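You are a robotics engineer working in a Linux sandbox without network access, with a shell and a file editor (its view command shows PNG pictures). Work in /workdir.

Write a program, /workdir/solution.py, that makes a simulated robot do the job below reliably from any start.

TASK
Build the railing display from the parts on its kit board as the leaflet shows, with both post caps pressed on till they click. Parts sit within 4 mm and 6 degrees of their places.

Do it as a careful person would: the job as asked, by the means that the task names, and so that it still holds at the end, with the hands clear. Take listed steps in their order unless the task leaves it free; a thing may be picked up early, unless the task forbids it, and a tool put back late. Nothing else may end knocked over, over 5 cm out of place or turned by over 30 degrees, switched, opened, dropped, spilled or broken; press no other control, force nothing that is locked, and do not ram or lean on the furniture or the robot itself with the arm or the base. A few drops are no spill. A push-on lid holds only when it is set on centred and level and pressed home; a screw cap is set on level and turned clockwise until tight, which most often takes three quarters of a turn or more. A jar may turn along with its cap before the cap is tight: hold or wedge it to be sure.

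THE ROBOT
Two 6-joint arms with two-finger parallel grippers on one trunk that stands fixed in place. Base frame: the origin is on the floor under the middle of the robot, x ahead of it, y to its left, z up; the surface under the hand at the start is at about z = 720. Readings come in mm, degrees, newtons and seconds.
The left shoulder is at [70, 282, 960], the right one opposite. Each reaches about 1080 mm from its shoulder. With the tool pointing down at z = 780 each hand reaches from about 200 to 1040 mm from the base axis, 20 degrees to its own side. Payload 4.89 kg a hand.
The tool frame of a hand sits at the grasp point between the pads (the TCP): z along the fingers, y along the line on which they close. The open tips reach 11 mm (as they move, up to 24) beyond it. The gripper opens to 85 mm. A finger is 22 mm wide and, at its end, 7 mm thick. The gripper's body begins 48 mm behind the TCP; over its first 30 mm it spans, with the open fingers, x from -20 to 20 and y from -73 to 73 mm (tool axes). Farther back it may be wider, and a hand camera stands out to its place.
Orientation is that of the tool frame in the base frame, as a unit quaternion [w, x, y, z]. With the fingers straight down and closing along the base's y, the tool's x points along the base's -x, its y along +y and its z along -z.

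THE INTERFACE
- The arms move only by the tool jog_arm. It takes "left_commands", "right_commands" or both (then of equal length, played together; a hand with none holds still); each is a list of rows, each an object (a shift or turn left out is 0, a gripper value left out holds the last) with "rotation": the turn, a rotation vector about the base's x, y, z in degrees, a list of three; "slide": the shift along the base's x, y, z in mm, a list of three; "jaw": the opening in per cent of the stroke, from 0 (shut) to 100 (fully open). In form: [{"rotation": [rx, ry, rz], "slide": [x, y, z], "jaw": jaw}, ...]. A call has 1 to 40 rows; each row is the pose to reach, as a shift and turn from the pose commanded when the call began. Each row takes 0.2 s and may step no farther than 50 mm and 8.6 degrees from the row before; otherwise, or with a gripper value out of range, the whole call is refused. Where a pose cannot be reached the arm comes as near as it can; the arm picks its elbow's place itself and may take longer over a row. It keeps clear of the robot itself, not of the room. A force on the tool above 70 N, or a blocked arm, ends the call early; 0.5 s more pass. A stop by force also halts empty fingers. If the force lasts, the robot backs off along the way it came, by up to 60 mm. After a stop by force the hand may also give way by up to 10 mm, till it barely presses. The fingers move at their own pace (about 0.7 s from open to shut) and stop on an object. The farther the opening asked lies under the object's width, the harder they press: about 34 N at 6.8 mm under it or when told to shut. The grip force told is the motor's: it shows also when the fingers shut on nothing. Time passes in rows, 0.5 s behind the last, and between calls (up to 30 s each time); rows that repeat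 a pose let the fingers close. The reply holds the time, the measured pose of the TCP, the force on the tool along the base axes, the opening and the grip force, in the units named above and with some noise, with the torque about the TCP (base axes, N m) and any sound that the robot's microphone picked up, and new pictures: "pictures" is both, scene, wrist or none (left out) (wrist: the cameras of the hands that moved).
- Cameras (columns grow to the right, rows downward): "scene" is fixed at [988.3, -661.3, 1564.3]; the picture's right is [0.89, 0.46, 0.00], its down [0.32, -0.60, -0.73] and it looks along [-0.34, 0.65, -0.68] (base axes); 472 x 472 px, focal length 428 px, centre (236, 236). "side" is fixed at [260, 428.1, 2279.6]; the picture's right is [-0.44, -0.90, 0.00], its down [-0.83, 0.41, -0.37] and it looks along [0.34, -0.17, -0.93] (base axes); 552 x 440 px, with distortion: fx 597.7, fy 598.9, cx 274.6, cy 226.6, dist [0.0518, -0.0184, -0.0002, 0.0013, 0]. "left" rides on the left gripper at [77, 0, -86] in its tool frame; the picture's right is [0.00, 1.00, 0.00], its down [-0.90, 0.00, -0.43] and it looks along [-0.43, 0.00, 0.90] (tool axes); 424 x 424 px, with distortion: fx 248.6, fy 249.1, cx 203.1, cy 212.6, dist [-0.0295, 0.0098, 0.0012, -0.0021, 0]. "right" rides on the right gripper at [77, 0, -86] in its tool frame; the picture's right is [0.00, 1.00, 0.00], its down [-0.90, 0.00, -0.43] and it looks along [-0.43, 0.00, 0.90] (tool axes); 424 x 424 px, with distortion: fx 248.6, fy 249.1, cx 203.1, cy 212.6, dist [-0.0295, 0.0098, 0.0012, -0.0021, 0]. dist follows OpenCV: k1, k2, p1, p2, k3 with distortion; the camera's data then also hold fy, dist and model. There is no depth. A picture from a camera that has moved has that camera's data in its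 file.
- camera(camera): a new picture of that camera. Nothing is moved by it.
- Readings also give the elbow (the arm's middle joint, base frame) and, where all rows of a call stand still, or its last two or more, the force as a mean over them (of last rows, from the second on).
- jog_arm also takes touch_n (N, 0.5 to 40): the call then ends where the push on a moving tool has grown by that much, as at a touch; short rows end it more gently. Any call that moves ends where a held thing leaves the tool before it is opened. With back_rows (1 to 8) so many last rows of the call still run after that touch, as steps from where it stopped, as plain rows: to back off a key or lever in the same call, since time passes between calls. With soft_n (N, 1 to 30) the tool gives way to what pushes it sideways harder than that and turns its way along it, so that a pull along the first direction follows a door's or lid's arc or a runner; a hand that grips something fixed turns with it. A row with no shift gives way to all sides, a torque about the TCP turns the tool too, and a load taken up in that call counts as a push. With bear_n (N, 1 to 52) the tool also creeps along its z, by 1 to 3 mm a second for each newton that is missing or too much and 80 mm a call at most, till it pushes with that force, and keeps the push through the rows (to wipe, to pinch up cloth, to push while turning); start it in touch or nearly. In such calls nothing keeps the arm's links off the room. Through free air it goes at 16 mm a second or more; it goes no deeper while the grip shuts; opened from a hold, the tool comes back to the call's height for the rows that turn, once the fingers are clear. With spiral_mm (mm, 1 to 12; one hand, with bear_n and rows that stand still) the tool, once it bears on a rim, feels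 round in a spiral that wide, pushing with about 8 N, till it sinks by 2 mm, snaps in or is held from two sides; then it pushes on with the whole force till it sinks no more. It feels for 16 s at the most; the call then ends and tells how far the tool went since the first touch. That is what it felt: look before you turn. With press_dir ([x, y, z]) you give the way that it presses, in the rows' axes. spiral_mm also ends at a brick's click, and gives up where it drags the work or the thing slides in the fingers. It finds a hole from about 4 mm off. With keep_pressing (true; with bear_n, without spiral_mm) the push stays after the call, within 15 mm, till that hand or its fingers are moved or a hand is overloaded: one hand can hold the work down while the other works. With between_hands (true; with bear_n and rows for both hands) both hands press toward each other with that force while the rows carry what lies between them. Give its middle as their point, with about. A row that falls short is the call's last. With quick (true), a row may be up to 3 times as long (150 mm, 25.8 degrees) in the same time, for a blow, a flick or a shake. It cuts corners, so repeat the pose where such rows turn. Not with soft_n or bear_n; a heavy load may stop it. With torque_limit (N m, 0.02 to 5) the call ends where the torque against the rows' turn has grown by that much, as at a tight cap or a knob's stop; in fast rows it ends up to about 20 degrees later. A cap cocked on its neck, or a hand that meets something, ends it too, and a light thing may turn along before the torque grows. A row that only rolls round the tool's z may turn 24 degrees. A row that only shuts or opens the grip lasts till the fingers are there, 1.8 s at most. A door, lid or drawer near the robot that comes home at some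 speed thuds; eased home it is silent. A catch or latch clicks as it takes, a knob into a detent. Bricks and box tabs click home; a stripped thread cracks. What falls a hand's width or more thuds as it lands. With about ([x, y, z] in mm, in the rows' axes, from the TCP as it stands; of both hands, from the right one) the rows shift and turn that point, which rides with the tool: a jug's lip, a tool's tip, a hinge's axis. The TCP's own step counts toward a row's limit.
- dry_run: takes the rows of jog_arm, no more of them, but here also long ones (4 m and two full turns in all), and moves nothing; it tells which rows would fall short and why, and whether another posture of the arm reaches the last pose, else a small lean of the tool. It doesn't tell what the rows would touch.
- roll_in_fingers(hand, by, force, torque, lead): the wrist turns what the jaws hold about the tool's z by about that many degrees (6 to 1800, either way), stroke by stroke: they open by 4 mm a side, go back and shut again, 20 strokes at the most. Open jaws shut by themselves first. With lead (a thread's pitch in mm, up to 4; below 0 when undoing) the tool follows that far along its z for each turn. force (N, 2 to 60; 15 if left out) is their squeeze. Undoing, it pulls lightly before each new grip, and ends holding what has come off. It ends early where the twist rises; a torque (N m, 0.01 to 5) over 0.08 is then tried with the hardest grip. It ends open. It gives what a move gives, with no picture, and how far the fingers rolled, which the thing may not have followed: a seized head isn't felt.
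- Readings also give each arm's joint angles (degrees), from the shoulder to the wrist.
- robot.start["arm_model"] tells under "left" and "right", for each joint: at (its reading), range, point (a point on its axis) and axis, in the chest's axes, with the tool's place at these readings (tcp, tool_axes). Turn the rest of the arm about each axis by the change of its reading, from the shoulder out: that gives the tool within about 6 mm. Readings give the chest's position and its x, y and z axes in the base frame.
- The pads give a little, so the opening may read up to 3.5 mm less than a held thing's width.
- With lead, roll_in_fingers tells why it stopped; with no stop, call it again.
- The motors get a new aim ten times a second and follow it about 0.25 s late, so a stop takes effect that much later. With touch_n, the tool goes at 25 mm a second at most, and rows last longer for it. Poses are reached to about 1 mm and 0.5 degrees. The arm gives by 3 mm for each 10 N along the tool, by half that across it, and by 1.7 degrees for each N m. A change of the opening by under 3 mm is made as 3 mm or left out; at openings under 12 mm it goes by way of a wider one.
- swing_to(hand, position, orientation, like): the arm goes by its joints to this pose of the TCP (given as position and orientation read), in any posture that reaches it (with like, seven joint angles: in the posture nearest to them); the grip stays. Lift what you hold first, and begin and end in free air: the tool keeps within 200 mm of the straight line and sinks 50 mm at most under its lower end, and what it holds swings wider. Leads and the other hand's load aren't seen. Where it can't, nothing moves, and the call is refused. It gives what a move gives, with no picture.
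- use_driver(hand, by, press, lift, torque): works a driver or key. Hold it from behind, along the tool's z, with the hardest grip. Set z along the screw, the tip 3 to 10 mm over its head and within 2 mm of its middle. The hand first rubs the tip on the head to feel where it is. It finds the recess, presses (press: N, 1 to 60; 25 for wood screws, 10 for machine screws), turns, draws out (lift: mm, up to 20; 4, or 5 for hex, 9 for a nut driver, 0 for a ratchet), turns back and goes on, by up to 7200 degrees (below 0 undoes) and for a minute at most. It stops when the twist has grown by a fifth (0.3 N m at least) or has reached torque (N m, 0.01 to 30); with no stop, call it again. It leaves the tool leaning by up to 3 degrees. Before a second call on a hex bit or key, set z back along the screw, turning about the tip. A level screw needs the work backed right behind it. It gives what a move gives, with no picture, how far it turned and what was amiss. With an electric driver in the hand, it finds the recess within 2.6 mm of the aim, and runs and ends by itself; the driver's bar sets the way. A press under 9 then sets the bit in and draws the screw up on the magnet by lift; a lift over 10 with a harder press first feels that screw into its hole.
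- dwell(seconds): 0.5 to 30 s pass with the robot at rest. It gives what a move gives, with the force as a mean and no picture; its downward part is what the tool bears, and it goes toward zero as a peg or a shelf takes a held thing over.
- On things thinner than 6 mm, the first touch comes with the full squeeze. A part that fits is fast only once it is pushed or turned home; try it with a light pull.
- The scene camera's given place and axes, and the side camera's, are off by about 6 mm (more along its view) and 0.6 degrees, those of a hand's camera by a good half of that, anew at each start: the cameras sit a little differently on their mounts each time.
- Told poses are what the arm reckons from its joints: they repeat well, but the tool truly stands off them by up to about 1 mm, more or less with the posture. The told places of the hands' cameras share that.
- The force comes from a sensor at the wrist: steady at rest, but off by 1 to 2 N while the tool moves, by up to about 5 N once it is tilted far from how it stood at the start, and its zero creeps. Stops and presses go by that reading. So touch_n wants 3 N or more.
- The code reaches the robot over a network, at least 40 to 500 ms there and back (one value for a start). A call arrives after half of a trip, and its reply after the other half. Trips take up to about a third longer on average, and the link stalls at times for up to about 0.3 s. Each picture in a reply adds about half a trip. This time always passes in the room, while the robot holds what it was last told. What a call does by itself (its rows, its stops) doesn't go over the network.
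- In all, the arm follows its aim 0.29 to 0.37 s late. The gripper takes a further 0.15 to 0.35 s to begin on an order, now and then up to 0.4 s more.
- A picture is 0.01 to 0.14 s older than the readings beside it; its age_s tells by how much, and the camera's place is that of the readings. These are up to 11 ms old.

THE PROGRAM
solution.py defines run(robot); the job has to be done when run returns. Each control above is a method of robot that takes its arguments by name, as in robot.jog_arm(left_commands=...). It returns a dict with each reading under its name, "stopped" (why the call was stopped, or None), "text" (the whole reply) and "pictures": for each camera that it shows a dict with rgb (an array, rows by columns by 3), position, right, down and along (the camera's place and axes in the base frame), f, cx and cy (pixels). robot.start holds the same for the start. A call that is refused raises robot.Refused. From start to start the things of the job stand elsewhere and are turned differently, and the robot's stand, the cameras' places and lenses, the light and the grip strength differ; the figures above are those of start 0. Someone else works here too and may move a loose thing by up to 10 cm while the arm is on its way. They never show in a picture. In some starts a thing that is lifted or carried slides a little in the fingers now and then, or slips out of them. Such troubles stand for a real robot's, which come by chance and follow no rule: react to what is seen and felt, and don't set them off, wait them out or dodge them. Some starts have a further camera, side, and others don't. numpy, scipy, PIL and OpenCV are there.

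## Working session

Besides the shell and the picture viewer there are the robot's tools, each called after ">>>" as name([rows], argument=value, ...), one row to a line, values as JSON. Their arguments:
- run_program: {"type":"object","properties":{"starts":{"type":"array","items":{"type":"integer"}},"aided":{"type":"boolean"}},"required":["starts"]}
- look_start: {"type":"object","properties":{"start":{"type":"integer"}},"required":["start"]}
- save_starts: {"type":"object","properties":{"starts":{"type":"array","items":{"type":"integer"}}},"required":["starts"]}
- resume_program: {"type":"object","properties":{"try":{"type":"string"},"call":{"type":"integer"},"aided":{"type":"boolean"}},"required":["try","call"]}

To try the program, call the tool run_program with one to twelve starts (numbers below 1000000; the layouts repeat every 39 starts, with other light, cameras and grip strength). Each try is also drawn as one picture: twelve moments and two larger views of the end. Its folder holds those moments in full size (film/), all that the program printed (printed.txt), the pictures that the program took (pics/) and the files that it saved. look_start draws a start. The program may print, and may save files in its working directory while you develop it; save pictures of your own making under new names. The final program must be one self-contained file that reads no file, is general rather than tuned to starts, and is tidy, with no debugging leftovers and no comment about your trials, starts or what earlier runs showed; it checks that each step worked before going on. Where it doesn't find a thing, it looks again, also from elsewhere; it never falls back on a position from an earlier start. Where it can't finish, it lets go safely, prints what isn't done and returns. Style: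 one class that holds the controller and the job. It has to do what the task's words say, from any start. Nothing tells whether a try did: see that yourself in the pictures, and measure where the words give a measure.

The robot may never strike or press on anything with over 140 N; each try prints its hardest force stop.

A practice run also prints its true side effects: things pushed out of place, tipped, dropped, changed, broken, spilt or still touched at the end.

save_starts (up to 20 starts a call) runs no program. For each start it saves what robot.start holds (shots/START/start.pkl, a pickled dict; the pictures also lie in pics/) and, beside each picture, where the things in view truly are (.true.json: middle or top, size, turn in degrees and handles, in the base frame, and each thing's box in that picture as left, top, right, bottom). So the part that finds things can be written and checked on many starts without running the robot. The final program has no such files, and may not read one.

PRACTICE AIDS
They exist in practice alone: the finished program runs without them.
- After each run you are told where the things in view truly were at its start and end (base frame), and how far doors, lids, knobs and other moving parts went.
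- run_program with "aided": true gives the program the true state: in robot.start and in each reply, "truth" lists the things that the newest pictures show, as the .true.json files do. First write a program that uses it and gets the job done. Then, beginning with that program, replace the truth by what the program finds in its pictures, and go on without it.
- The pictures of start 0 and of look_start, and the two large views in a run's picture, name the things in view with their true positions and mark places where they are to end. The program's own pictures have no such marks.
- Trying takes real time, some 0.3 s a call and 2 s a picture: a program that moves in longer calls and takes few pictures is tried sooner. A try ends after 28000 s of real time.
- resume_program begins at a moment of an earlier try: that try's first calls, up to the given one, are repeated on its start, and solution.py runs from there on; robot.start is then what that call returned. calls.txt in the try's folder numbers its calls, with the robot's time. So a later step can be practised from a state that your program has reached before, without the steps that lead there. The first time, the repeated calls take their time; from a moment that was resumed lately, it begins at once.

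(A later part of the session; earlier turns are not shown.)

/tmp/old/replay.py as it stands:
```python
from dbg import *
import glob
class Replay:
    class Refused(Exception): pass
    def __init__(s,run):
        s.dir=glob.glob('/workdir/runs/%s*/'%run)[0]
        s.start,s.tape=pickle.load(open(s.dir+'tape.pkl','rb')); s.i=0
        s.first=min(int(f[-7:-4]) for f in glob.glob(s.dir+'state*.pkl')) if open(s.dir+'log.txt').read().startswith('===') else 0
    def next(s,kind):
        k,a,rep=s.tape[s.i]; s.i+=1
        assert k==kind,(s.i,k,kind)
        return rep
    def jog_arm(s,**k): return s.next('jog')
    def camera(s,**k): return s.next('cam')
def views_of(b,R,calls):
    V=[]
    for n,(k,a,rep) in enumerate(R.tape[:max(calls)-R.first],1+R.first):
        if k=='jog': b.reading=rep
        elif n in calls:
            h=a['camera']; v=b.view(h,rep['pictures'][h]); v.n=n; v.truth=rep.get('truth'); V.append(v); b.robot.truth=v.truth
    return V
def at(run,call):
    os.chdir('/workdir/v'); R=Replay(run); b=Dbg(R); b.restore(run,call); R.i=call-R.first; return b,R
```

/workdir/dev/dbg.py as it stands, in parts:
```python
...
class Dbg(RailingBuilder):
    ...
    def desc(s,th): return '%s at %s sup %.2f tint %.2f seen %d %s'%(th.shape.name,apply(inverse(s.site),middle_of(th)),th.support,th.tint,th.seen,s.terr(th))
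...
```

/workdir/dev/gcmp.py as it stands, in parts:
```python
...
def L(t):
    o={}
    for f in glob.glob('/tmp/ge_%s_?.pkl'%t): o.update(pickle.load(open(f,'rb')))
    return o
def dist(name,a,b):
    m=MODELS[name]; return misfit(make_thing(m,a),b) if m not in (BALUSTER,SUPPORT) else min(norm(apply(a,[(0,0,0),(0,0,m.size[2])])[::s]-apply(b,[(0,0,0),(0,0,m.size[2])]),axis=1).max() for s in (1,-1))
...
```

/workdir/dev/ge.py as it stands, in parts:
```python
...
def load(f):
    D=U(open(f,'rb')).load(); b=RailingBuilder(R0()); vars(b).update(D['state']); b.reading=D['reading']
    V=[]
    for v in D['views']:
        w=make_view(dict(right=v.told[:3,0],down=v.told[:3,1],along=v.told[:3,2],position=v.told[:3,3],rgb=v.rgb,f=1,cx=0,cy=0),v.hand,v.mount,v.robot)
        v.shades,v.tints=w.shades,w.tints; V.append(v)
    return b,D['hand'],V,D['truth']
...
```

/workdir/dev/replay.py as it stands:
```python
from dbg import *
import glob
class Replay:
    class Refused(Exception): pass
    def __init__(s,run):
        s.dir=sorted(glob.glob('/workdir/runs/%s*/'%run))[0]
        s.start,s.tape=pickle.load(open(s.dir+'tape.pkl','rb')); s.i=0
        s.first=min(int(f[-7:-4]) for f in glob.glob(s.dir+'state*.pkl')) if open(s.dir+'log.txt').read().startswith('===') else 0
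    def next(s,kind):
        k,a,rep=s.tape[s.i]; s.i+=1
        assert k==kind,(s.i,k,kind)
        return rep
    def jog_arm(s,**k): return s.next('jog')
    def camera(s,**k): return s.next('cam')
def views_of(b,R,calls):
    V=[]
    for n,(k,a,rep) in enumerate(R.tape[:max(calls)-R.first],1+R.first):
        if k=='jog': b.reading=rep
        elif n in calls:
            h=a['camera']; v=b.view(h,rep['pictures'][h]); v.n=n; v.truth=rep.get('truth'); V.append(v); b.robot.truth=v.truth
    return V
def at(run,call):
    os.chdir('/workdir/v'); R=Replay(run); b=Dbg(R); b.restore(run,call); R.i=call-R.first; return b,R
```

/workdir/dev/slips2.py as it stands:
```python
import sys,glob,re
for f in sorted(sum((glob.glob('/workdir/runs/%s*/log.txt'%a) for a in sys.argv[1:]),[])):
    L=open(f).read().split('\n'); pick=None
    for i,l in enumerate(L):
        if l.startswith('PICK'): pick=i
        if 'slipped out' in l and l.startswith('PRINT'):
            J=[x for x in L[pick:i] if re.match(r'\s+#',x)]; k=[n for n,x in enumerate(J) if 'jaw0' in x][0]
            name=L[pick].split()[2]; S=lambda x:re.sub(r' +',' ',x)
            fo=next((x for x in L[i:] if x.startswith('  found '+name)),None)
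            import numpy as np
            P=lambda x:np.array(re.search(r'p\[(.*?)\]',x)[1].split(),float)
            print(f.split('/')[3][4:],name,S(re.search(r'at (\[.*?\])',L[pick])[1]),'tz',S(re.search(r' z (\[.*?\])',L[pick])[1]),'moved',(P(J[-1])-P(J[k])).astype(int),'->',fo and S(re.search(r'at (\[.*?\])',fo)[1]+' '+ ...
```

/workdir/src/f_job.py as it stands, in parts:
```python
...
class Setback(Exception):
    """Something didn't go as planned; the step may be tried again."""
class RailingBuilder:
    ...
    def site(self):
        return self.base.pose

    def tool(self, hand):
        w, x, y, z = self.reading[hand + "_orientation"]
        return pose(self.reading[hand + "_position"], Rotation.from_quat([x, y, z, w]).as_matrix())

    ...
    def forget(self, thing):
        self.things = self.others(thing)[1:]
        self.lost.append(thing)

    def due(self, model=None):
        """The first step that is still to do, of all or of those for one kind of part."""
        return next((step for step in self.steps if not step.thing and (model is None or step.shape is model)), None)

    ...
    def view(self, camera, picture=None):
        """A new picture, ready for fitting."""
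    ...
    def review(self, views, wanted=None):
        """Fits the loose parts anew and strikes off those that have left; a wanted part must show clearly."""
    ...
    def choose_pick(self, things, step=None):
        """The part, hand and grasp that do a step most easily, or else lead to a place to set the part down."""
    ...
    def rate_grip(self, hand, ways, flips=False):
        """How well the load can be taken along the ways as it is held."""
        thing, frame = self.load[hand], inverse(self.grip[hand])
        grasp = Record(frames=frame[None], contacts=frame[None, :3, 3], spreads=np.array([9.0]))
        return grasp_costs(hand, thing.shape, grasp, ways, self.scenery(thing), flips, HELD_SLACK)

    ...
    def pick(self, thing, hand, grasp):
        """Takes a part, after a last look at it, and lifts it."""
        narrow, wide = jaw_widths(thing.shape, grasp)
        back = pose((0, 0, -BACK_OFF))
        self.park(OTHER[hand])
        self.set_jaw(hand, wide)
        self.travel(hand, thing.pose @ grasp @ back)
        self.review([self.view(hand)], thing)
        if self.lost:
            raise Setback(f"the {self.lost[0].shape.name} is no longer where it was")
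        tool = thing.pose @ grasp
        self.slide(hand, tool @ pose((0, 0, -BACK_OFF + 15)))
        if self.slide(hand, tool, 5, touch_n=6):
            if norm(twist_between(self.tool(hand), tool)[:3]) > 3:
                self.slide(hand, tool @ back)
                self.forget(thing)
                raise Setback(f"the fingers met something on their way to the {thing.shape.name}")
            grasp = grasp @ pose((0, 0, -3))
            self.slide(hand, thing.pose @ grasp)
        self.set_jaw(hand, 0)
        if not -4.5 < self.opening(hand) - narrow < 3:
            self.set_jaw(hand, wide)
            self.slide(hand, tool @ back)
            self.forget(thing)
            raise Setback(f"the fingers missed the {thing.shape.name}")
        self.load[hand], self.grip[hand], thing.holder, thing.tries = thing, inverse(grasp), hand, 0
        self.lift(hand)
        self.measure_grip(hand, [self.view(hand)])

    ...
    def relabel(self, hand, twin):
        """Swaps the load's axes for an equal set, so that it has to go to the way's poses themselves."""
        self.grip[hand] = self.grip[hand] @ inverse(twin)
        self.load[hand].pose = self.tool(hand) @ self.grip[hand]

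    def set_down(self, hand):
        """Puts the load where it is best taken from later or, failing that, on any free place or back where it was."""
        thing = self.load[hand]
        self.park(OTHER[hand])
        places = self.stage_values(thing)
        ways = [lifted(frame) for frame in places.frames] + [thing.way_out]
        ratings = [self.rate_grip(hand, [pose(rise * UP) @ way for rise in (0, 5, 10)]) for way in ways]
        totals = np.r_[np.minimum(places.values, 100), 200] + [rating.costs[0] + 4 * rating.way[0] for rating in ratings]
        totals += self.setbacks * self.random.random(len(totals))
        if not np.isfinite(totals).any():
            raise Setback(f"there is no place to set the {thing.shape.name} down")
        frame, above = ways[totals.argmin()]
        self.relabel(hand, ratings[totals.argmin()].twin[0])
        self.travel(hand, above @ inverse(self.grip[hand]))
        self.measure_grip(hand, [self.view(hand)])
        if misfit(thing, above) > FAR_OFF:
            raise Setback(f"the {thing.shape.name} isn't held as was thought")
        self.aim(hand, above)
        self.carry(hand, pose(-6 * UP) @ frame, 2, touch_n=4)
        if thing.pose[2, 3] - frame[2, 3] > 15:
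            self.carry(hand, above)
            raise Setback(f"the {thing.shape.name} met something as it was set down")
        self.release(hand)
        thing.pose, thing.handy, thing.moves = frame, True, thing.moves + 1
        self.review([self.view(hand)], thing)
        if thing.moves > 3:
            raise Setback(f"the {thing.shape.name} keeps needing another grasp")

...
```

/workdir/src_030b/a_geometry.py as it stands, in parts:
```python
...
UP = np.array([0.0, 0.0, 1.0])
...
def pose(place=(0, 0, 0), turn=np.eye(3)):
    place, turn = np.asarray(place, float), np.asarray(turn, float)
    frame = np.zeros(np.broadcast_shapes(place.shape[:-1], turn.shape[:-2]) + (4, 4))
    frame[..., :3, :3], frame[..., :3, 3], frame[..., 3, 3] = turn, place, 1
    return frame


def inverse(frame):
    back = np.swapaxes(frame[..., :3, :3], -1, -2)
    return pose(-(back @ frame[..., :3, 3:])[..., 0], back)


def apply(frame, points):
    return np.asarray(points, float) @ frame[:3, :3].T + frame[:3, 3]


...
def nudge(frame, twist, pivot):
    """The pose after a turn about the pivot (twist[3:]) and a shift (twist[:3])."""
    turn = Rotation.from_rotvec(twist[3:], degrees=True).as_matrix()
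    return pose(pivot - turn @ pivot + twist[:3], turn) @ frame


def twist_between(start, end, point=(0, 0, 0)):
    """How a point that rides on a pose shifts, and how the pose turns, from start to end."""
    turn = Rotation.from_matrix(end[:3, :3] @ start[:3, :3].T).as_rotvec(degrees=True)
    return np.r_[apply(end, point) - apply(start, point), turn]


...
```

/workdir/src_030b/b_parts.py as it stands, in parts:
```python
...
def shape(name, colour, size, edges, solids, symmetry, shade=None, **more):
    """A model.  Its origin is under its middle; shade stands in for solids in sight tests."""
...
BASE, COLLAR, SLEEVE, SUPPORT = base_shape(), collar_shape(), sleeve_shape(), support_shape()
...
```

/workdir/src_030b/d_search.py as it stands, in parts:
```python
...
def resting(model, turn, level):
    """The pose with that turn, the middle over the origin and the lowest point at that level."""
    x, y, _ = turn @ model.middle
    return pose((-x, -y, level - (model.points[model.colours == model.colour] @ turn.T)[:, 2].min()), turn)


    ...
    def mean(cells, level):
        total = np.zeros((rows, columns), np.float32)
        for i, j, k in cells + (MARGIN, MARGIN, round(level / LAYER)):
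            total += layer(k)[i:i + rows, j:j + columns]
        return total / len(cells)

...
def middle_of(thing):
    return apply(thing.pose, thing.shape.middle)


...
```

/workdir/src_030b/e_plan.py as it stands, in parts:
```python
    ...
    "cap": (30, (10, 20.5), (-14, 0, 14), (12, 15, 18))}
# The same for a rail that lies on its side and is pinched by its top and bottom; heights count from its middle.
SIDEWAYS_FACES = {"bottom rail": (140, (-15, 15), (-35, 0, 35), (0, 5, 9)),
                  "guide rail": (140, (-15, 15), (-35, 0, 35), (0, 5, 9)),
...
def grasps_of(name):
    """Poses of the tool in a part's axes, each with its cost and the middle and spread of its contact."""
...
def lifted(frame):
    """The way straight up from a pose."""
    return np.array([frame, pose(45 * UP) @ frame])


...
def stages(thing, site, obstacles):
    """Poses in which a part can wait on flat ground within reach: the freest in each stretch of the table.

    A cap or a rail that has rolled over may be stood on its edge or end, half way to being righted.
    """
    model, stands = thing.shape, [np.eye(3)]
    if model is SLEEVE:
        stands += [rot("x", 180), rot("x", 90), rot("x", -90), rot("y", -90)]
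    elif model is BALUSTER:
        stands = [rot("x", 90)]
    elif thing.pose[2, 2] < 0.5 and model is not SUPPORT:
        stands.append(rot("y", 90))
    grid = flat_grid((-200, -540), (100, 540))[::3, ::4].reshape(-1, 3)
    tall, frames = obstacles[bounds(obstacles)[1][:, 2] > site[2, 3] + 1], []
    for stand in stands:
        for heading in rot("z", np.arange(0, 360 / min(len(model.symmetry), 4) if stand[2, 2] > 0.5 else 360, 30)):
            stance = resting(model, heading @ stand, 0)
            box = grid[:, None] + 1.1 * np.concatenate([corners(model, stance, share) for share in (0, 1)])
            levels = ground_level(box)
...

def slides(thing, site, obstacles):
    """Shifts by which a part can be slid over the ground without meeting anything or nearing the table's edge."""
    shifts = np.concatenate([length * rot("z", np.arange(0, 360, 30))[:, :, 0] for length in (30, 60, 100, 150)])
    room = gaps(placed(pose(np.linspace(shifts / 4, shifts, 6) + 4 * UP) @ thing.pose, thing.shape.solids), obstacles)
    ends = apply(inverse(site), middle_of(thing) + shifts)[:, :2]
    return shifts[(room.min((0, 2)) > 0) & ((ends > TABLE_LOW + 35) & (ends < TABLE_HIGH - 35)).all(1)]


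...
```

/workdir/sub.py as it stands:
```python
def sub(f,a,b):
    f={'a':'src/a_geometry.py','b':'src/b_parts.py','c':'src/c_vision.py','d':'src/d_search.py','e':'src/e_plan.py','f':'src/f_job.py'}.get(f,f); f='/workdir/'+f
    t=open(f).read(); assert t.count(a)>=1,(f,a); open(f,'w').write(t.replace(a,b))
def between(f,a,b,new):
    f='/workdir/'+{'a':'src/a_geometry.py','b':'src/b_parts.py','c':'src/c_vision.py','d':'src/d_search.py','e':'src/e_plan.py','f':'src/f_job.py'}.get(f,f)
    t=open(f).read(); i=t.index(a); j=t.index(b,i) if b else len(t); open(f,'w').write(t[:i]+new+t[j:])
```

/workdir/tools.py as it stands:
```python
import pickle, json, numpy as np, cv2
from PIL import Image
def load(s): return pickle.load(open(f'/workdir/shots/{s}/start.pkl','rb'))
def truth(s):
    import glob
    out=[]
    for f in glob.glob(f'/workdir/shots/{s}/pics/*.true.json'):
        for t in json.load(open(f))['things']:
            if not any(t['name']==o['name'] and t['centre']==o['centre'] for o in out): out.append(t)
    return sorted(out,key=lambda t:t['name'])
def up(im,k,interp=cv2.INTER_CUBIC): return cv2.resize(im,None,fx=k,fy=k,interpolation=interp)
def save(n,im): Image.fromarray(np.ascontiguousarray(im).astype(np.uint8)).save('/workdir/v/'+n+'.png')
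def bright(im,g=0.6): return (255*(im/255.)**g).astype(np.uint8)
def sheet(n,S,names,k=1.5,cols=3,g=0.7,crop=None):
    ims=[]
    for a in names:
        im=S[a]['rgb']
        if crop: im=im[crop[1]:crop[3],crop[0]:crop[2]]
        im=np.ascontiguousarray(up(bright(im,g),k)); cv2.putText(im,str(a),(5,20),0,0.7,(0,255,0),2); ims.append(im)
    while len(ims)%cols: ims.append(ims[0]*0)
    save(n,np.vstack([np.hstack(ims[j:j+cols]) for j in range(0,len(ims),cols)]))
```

```bash
cd /workdir/dev && cat > gd.py <<'E'
import sys; t=sys.argv[1]; sys.argv=['','p','old']
from gcmp import *
P=L(t)
for k,v in sorted(P.items()):
    d=dist(v['name'],v['grip'],ref[k]['grip'])
    if d>4 and not (v['name']=='baluster' and v['nv']==1): print(k,v['name'],v['nv'],'d%.0f'%d,'slip',v['tw'][[0,2,4]],'left',twist_between(ref[k]['grip'],v['grip'],apply(inverse(ref[k]['grip']),8*UP))[[0,2,4]],'m%.2f s%d'%(v['merit'],v['seen']),'ref m%.2f s%d'%(ref[k]['merit'],ref[k]['seen']))
E
python gd.py n1p
```

```text
025_start20_300 baluster 2 d15 slip [10.8 10.7  0. ] left [-10.6 -10.4   0.1] m0.78 s90 ref m0.87 s107
025_start20_434 hand rail 1 d15 slip [-5.7  0.2 -2.4] left [ 0.4 13.4  0.6] m0.80 s38 ref m0.77 s35
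025_start37_065 collar 1 d36 slip [  0.6  -5.7 -29.9] left [-0.   3.5 29.8] m0.59 s30 ref m0.62 s106
025_start37_397 baluster 2 d23 slip [-0.3  7.3 11.4] left [  5.2  -3.5 -11.1] m0.56 s104 ref m0.84 s105
026_start33_048 collar 2 d4 slip [ 1.   3.6 28.5] left [ 1.6 -0.4 -4.2] m0.55 s199 ref m0.58 s160
026_start33_374 baluster 2 d9 slip [ 0.5  6.9 -7.9] left [1.6 9.2 0.5] m0.74 s85 ref m0.84 s88
027_start3_088 collar 1 d25 slip [  8.6  13.9 -18.8] left [ 0.9  1.1 20.1] m0.72 s29 ref m0.67 s91
027_start43_043 collar 2 d4 slip [-2.4  7.3 -2.1] left [-2.1  1.6  3.7] m0.52 s150 ref m0.50 s148
027_start43_152 sleeve 1 d71 slip [0.1 5.8 4.4] left [-1.4  0.2  0.3] m0.78 s106 ref m0.76 s146
027_start49_151 sleeve 1 d13 slip [-4.1  0.9  4.7] left [ 3.  -2.7 -4.5] m0.79 s30 ref m0.64 s119
027_start49_466 hand rail 1 d17 slip [  4.    7.4 -15.6] left [-10.4   3.2   3.5] m0.55 s30 ref m0.83 s26
027_start54_167 sleeve 1 d17 slip [-5.8  4.3  7.6] left [-1.4  3.  -4.8] m0.39 s112 ref m0.66 s109
027_start9_368 baluster 2 d12 slip [4.9 2.5 4.7] left [ 2.8 -1.7 -5.9] m0.55 s109 ref m0.88 s109
028_start36_554 hand rail 1 d13 slip [ 0.5  1.4 29.3] left [ 2.9 11.5  0.3] m0.81 s33 ref m0.80 s30
029_start30_717 cap 2 d8 slip [ 1.4  1.4 20.2] left [-3.5  5.5  5.2] m0.51 s135 ref m0.48 s141
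030_start100_088 collar 2 d5 slip [4.9 8.5 0. ] left [1.1 1.8 1.1] m0.53 s97 ref m0.75 s100
030_start102_037 collar 1 d4 slip [ 2.8  1.3 19.5] left [-0.7  0.7  3.4] m0.51 s73 ref m0.54 s97
030_start102_119 collar 1 d20 slip [ -1.4  -0.3 -12.4] left [-0.2  1.5 17. ] m0.65 s27 ref m0.59 s96
030_start104_439 hand rail 1 d5 slip [  3.3   4.3 -15.9] left [-5.1 -1.3 -0. ] m0.82 s28 ref m0.84 s28
030_start108_048 collar 2 d6 slip [-1.3  2.7 10.3] left [ 3.  -3.1 -8.5] m0.49 s196 ref m0.51 s147
030_start110_440 hand rail 1 d7 slip [ 3.1  1.  20.4] left [-0.4  6.  -0.2] m0.74 s26 ref m0.72 s28
030_start111_054 collar 2 d17 slip [  7.5   6.5 -17.2] left [-12.   -8.7  10.4] m0.66 s95 ref m0.78 s130
```

```bash
cd /workdir && python - <<'E'
from sub import *
sub('e','''# The same for a rail that lies on its side and is pinched by its top and bottom; heights count from its middle.
SIDEWAYS_FACES = {"bottom rail":''','''# The same for a part that lies on its side and is pinched by its top and bottom; heights count from its middle.
SIDEWAYS_FACES = {"support": (10, (-10, 10), (-4, 0, 4), (0, 4)),
                  "bottom rail":''')
sub('e','''    A cap or a rail that has rolled over may be stood on its edge or end, half way to being righted.
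''','''    A part that has rolled over may be put on its edge or end, half way to being righted.
''')
sub('e','''    elif thing.pose[2, 2] < 0.5 and model is not SUPPORT:''','''    elif thing.pose[2, 2] < 0.5:''')
sub('e','''def slides(thing, site, obstacles):''','''def as_it_hangs(thing, frame):
    """The pose in which a part, turned as it is now, meets the ground at the place of another pose."""
    points = apply(frame, thing.shape.points)
    return pose((*points.mean(0)[:2], 0)) @ resting(thing.shape, thing.pose[:3, :3], points[:, 2].min())


def slides(thing, site, obstacles):''')
sub('f','''        """Puts the load where it is best taken from later or, failing that, on any free place or back where it was."""
''','''        """Puts the load where it is best taken from later; failing that, anywhere, back where it was, or askew."""
''')
sub('f','''        ways = [lifted(frame) for frame in places.frames] + [thing.way_out]
        ratings = [self.rate_grip(hand, [pose(rise * UP) @ way for rise in (0, 5, 10)]) for way in ways]
        totals = np.r_[np.minimum(places.values, 100), 200] + [rating.costs[0] + 4 * rating.way[0] for rating in ratings]
        totals += self.setbacks * self.random.random(len(totals))
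        if not np.isfinite(totals).any():
            raise Setback(f"there is no place to set the {thing.shape.name} down")
        frame, above = ways[totals.argmin()]
        self.relabel(hand, ratings[totals.argmin()].twin[0])
''','''        level = [*map(lifted, places.frames), thing.way_out]
        askew = [lifted(as_it_hangs(thing, frame)) for frame in places.frames]
        for ways, totals in ((level, np.r_[np.minimum(places.values, 100), 200]), (askew, np.zeros(len(askew)))):
            ratings = [self.rate_grip(hand, [pose(rise * UP) @ way for rise in (0, 5, 10)]) for way in ways]
            totals += [rating.costs[0] + 4 * rating.way[0] + self.setbacks * self.random.random() for rating in ratings]
            if np.isfinite(totals).any():
                break
        else:
            raise Setback(f"there is no place to set the {thing.shape.name} down")
        frame, above = ways[totals.argmin()]
        self.relabel(hand, ratings[totals.argmin()].twin[0])
''')
sub('f','''        if thing.pose[2, 3] - frame[2, 3] > 15:
''','''        if thing.pose[2, 3] - frame[2, 3] > 15 + 4 * self.setbacks:
''')
sub('f','''        self.review([self.view(hand)], thing)
        if thing.moves > 3:''','''        if ways is askew:
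            self.forget(thing)
        self.review([self.view(hand)], thing)
        if thing.moves > 3:''')
E
cd dev && cat > t7.py <<'E'
from replay import *
for run,call in (('029_start29',238),('029_start29',299),('029_start34',223),('029_start43',226)):
    import glob
    calls=sorted(int(f[-7:-4]) for f in glob.glob('/workdir/runs/%s/state*.pkl'%run)); c=min(x for x in calls if x>call)
    b,R=at(run,c); b.save=lambda:None
    S=[t for t in b.things+b.lost if t.shape is SUPPORT][0]
    if S not in [t for t in b.things if t is S] : b.things.append(S)
    if run=='029_start29' : S.pose=pose(apply(b.site,(-81,597,.9))-middle_of(S))@S.pose
    if run=='029_start43' : S.pose=pose(apply(b.site,(25.3,236.8,12))-middle_of(S))@S.pose
    for sb in (0,1,3):
        b.setbacks=sb; t0=time.time(); ch=b.choose_pick([S],b.due())
        print(run,c,b.desc(S)[:40],'axis',S.pose[:3,2],sb,ch and (ch[1],ch[2][:3,1],(S.pose@ch[2])[:3,2]),'%.1f'%(time.time()-t0))
print(len(grasps_of('support').costs))
b,R=at('030_start108',84); b.save=lambda:None
class Stop(Exception): pass
def tr(hand,tool): print('travel',apply(inverse(b.site),tool[:3,3]),tool[:3,2]); raise Stop
b.travel=tr; b.park=lambda h:None
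try: b.set_down('left')
except (Stop,Setback) as e: print(repr(e))
E
python t7.py
```

```text
029_start29 245 support at [-81.  597.    0.9] sup 0.81  axis [ 1.  0. -0.] 0 ('left', array([-0., -0.,  1.]), array([-0. ,  0.5, -0.9])) 14.9
029_start29 245 support at [-81.  597.    0.9] sup 0.81  axis [ 1.  0. -0.] 1 ('left', array([-0., -0.,  1.]), array([-0. ,  0.5, -0.9])) 14.5
029_start29 245 support at [-81.  597.    0.9] sup 0.81  axis [ 1.  0. -0.] 3 ('left', array([-0., -0.,  1.]), array([-0. ,  0.5, -0.9])) 15.4
029_start29 300 support at [-81.  597.    0.9] sup 0.86  axis [ 1. -0. -0.] 0 ('left', array([-0., -0.,  1.]), array([ 0. ,  0.5, -0.9])) 15.5
029_start29 300 support at [-81.  597.    0.9] sup 0.86  axis [ 1. -0. -0.] 1 ('left', array([ 0., -0.,  1.]), array([ 0. ,  0.5, -0.9])) 14.9
029_start29 300 support at [-81.  597.    0.9] sup 0.86  axis [ 1. -0. -0.] 3 ('left', array([-0., -0., -1.]), array([ 0. ,  0.5, -0.9])) 14.9
029_start34 224 support at [121.5 306.7   2.4] sup 0.75  axis [ 0. -1.  0.] 0 ('left', array([-0., -0., -1.]), array([ 0.6,  0. , -0.8])) 15.1
029_start34 224 support at [121.5 306.7   2.4] sup 0.75  axis [ 0. -1.  0.] 1 ('left', array([-0., -0., -1.]), array([ 0.6,  0. , -0.8])) 16.9
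029_start34 224 support at [121.5 306.7   2.4] sup 0.75  axis [ 0. -1.  0.] 3 ('left', array([-0., -0., -1.]), array([ 0.6,  0. , -0.8])) 16.7
029_start43 233 support at [ 25.3 236.8  12. ] sup 0.73  axis [ 1.   0.2 -0. ] 0 None 0.3
029_start43 233 support at [ 25.3 236.8  12. ] sup 0.73  axis [ 1.   0.2 -0. ] 1 None 0.3
029_start43 233 support at [ 25.3 236.8  12. ] sup 0.73  axis [ 1.   0.2 -0. ] 3 None 0.3
1008
Setback('there is no place to set the collar down')
```

```bash
cd /workdir/dev && cat > t8.py <<'E'
from ge import *
class Stop(Exception): pass
seen={}
for f in sorted(glob.glob('/workdir/grips/030_start10[39]*.pkl')):
    b,hand,V,T=load(f); th=b.load[hand]
    if len(V)!=2 or seen.get((f[:-8],th.shape.name)): continue
    seen[f[:-8],th.shape.name]=1
    for st in b.steps:
        for t in b.things:
            if t.seated and t.shape is st.shape and norm(t.pose[:3,3]-(b.site@st.goal)[:3,3])<8: st.thing=t
    g0=b.grip[hand]; out=[]
    for turn in (-60,-30,30,60):
        b.grip[hand]=nudge(g0,np.r_[0,0,0,0,turn,0.],8*UP); th.pose=b.tool(hand)@b.grip[hand]; P=th.pose; G=b.grip[hand]
        def tr(h,tool):
            R=(tool@b.grip[hand])[:3,:3]; raise Stop('level' if np.abs(R[2]).max()>.999 else 'askew')
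        b.travel=tr; b.park=lambda h:None; t0=time.time()
        try: b.set_down(hand)
        except (Stop,Setback) as e: out.append(str(e)[:11]+' %.0fs'%(time.time()-t0))
    print(f[19:-4],th.shape.name,out,flush=True)
E
timeout 560 python t8.py
```

```text
start103_042 collar ['askew 1s', 'level 0s', 'level 0s', 'level 2s']
start103_110 sleeve ['level 3s', 'level 3s', 'level 2s', 'level 2s']
start103_168 support ['level 15s', 'level 4s', 'level 4s', 'level 4s']
start103_196 bottom rail ['level 2s', 'level 0s', 'level 0s', 'askew 0s']
start103_237 guide rail ['level 1s', 'level 1s', 'level 1s', 'level 2s']
start103_278 baluster ['level 9s', 'level 9s', 'level 9s', 'level 9s']
start103_421 hand rail ['level 2s', 'level 0s', 'level 0s', 'level 0s']
start103_450 cap ['level 2s', 'level 0s', 'level 0s', 'level 0s']
start109_042 collar ['level 2s', 'level 1s', 'level 1s', 'level 1s']
start109_110 sleeve ['level 3s', 'level 3s', 'level 3s', 'level 3s']
start109_168 support ['level 15s', 'askew 4s', 'level 4s', 'level 4s']
start109_198 bottom rail ['level 2s', 'level 0s', 'level 0s', 'askew 0s']
start109_239 guide rail ['level 2s', 'level 0s', 'level 0s', 'askew 0s']
start109_279 baluster ['level 8s', 'level 9s', 'level 9s', 'level 9s']
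start109_420 hand rail ['level 2s', 'level 0s', 'level 0s', 'level 0s']
start109_448 cap ['level 0s', 'level 0s', 'level 0s', 'level 2s']
```

```bash
cd /workdir/dev && A=$(ls ../runs | grep -E '^(024|026|027)' | awk 'NR%2==0'); B=$(ls ../runs | grep -E '^(024|026|027)' | awk 'NR%2==1'); python sv.py $A > /tmp/sA.txt 2>&1 & (cd /workdir/dev; python sv.py $(ls ../runs | grep -E '^(024|026|027)' | awk 'NR%2==1') > /tmp/sB.txt 2>&1); wait; cat /tmp/sA.txt /tmp/sB.txt | cut -c1-200
```

```text
024_start16 missing [] cpu 39
024_start18 missing [] cpu 25
    BAD hand rail at [-191.2 -394.8   10.1] sup 0.77 tint 0.81 seen 170 vs truth [-0.1  0.3  2.1] yaw 88.6/89 tilt 11.4/16
024_start21 missing [] cpu 27
024_start23 missing [] cpu 28
024_start26 missing [] cpu 46
024_start9 missing [] cpu 28
026_start29 missing [] cpu 24
026_start30 missing [] cpu 29
026_start33 missing [] cpu 25
026_start35 missing [] cpu 27
026_start7 missing [] cpu 41
027_start3 missing [] cpu 29
027_start43 missing [] cpu 32
027_start49 missing [] cpu 34
027_start9 missing [] cpu 25
024_start15 missing [] cpu 21
024_start17 missing [] cpu 20
024_start20 missing [] cpu 27
024_start22 missing [] cpu 31
024_start24 missing [] cpu 28
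024_start27 missing [] cpu 32
026_start28 missing [] cpu 26
026_start3 missing [] cpu 26
026_start32 missing [] cpu 39
026_start34 missing [] cpu 28
026_start36 missing [] cpu 29
027_start23 missing [] cpu 27
027_start36 missing [] cpu 30
027_start47 missing [] cpu 26
027_start54 missing [] cpu 25
```

```bash
cd /workdir && grep -n -B12 -A12 "fingers met" runs/030_start102/log.txt | cut -c1-200; python dev/slips2.py 024 025 026 027 030
```

```text
91-   #77 t172 l n26 touch4 p[819.  571.1 754.6] f[ 0.2 -0.4  1.7] w74.1 stopped in row 26 (left hand): TOUCH 
92-   #78 t173 l n1  jaw85 p[819.  571.1 754.5] f[ 0.  -0.5  0.3] w84.8  
93-   #79 t175 l n6  p[818.3 571.6 824. ] f[-0.3 -0.1  0.4] w84.8  
94- review []  []
95-=== STEP collar [   0. -170.   28.] call 80 real 253 cpu 38
96-PICK left collar at [-43.7 387.5   8.8] sup 0.62 tint 0.80 seen 120  grasp [-30.1   0.   22.4] z [ 0.4  0.2 -0.9] x [-0.8 -0.4 -0.5]
97-   #81 t176 l n1  jaw85 p[818.4 571.7 823.9] f[-0.3 -0.2  0. ] w84.8  
98-   #82 t182 l n22  p[763.  538.2 814.9] f[-0.1  0.   1.3] w84.8  
99- review []  []
100-   #84 t183 l n1  p[769.4 541.3 800. ] f[-0.1  0.1  1.8] w84.8  
101-   #85 t184 l n11 touch6 p[775.8 545.1 789.8] f[-0.3  0.2  2.3] w84.8 stopped in row 5 (left hand): TOUCH 
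102-   #86 t186 l n2  p[761.7 537.1 814.1] f[-0.1 -0.1  0.8] w84.8  
103:PRINT collar: the fingers met something on their way to the collar; trying again
104-=== STEP collar [   0. -170.   28.] call 86 real 258 cpu 39
105-   #87 t186 l n1  jaw85 p[762.1 536.9 813.4] f[0.1 0.1 1. ] w84.8  
106-   #88 t189 l n9  p[ 736.6  547.5 1020.5] f[0.  0.4 0.8] w84.8  
107-   #90 t195 l n24  p[ 863.   495.5 1019.6] f[0.2 0.2 0.7] w84.8  
108-   #92 t198 l n14  p[ 835.2  570.1 1034.1] f[-0.1 -0.3  0. ] w84.8  
109- review [('lea', array([-1.1, -1.1,  0.5,  0.1, -0.6, -0. ]))] GONE ['support']
110-  found collar at [-44.  387.1   8.5] sup 0.80 tint 0.91 seen 281 
111-  found support at [-53.8 320.3  22.4] sup 0.87 tint 0.76 seen 186 
112-  missing [] cpu 40
113-PICK left collar at [-44.  387.1   8.5] sup 0.80 tint 0.91 seen 281  grasp [ 0.   0.  23.3] z [ 0.  0. -1.] x [-0.5  0.9  0. ]
114-   #94 t201 l n1  jaw85 p[ 835.2  569.9 1034. ] f[ 0.2 -0.6  0.2] w84.8  
115-   #95 t210 l n40  p[826.5 571.8 853.4] f[ 0.  -0.4  0.6] w84.8  
start18 sleeve [ 31.4 -431.2 110.6] tz [ 0.1 -0.9 -0.5] moved [ 0  0 44] -> [ 35.3 -432.2 110. ] tilt 0.1/0
start20 sleeve [-189.2 -204.2 109.8] tz [ 0.2 0.5 -0.9] moved [ 0 -1 45] -> None
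start22 cap [ 54.5 384.7 17.2] tz [ 0.3 0. -1. ] moved [  27 -221  225] -> [101.5 246.4 17. ] tilt 0.0/0
start23 sleeve [ -17.1 -557.1 99.1] tz [ 0.6 -0.4 -0.7] moved [ 0  0 45] -> [ -12.7 -562.9 98.8] tilt 0.2/0
start23 cap [ 72.8 447.3 16.9] tz [ 0. -0. -1.] moved [ 0  0 44] -> [ 74.8 446.9 16.4] tilt 1.3/0
start27 baluster [ -54.3 -323.2 72.8] tz [ 0.4 -0.4 -0.9] moved [ 0  0 43] -> [ -54.6 -323.2 72.7] tilt 0.1/0
start27 hand [-155.9 -473. 11.1] tz [ 0. -0.5 -0.9] moved [ 0  0 44] -> [-149.5 -472.5 13. ] tilt 0.1/0
start9 sleeve [ 86.9 -547. 99.2] tz [ 0.5 0.1 -0.9] moved [-64 292 181] -> None
start20 cap [ 54.8 290.2 17.1] tz [ 0.3 -0. -1. ] moved [ 0  0 42] -> [ 50.1 296.8 15.9] tilt 0.7/0
start37 sleeve [ -51.2 -567.4 97.4] tz [ 0. 0.3 -1. ] moved [  0  -1 183] -> [ -16.6 -518.5 93.6] tilt 43.9/44
start37 baluster [ -55.1 -275.9 72.6] tz [ 0.2 -0.1 -1. ] moved [ 0  0 45] -> [ -54.6 -275.6 72.9] tilt 0.3/0
start37 cap [ 31.7 298.1 16.9] tz [-0. -0. -1.] moved [  0   0 257] -> [ 36.5 299.8 16.8] tilt 0.0/0
start37 cap [ 73.2 401.1 16.7] tz [ 0.3 -0.1 -1. ] moved [ 0 -1 40] -> [ 72.8 400.5 16.3] tilt 1.3/0
start28 guide [-150. -0.2 11.4] tz [-0. 0.3 -1. ] moved [ 29   0 125] -> [-119.9 -2.5 10.8] tilt 0.5/0
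start28 baluster [ -53.8 -370.7 73. ] tz [ 0.5 -0.5 -0.7] moved [ 0 -1 44] -> [ -54.7 -370.7 73. ] tilt 0.1/0
start28 baluster [ -54.1 -464.9 72.6] tz [ 0.5 -0.5 -0.7] moved [ 0  0 35] -> [ -55.5 -464.3 73. ] tilt 0.2/0
start32 cap [ 52.5 385.2 17.1] tz [-0. -0. -1.] moved [ 0  0 44] -> [ 42.4 387.4 17.3] tilt 0.1/0
start23 baluster [ -55. -276. 72.9] tz [ 0.2 -0.1 -1. ] moved [ 0  0 41] -> [ -54.6 -275.9 73. ] tilt 0.1/0
start49 cap [ 9.7 553.6 6.1] tz [-0.1 0.5 -0.9] moved [  7 -95 124] -> [-15.2 599.1 6. ] tilt 179.9/180
start101 baluster [ -54.5 -465.7 72.5] tz [ 0.4 -0.4 -0.9] moved [ 50 190 241] -> [ 27.1 -260.9 24.4] 
start110 collar [-18.6 569.9 -1.9] tz [ 0.3 0.4 -0.9] moved [  0 -49  45] -> [-23.6 517.6 6.1] 
```

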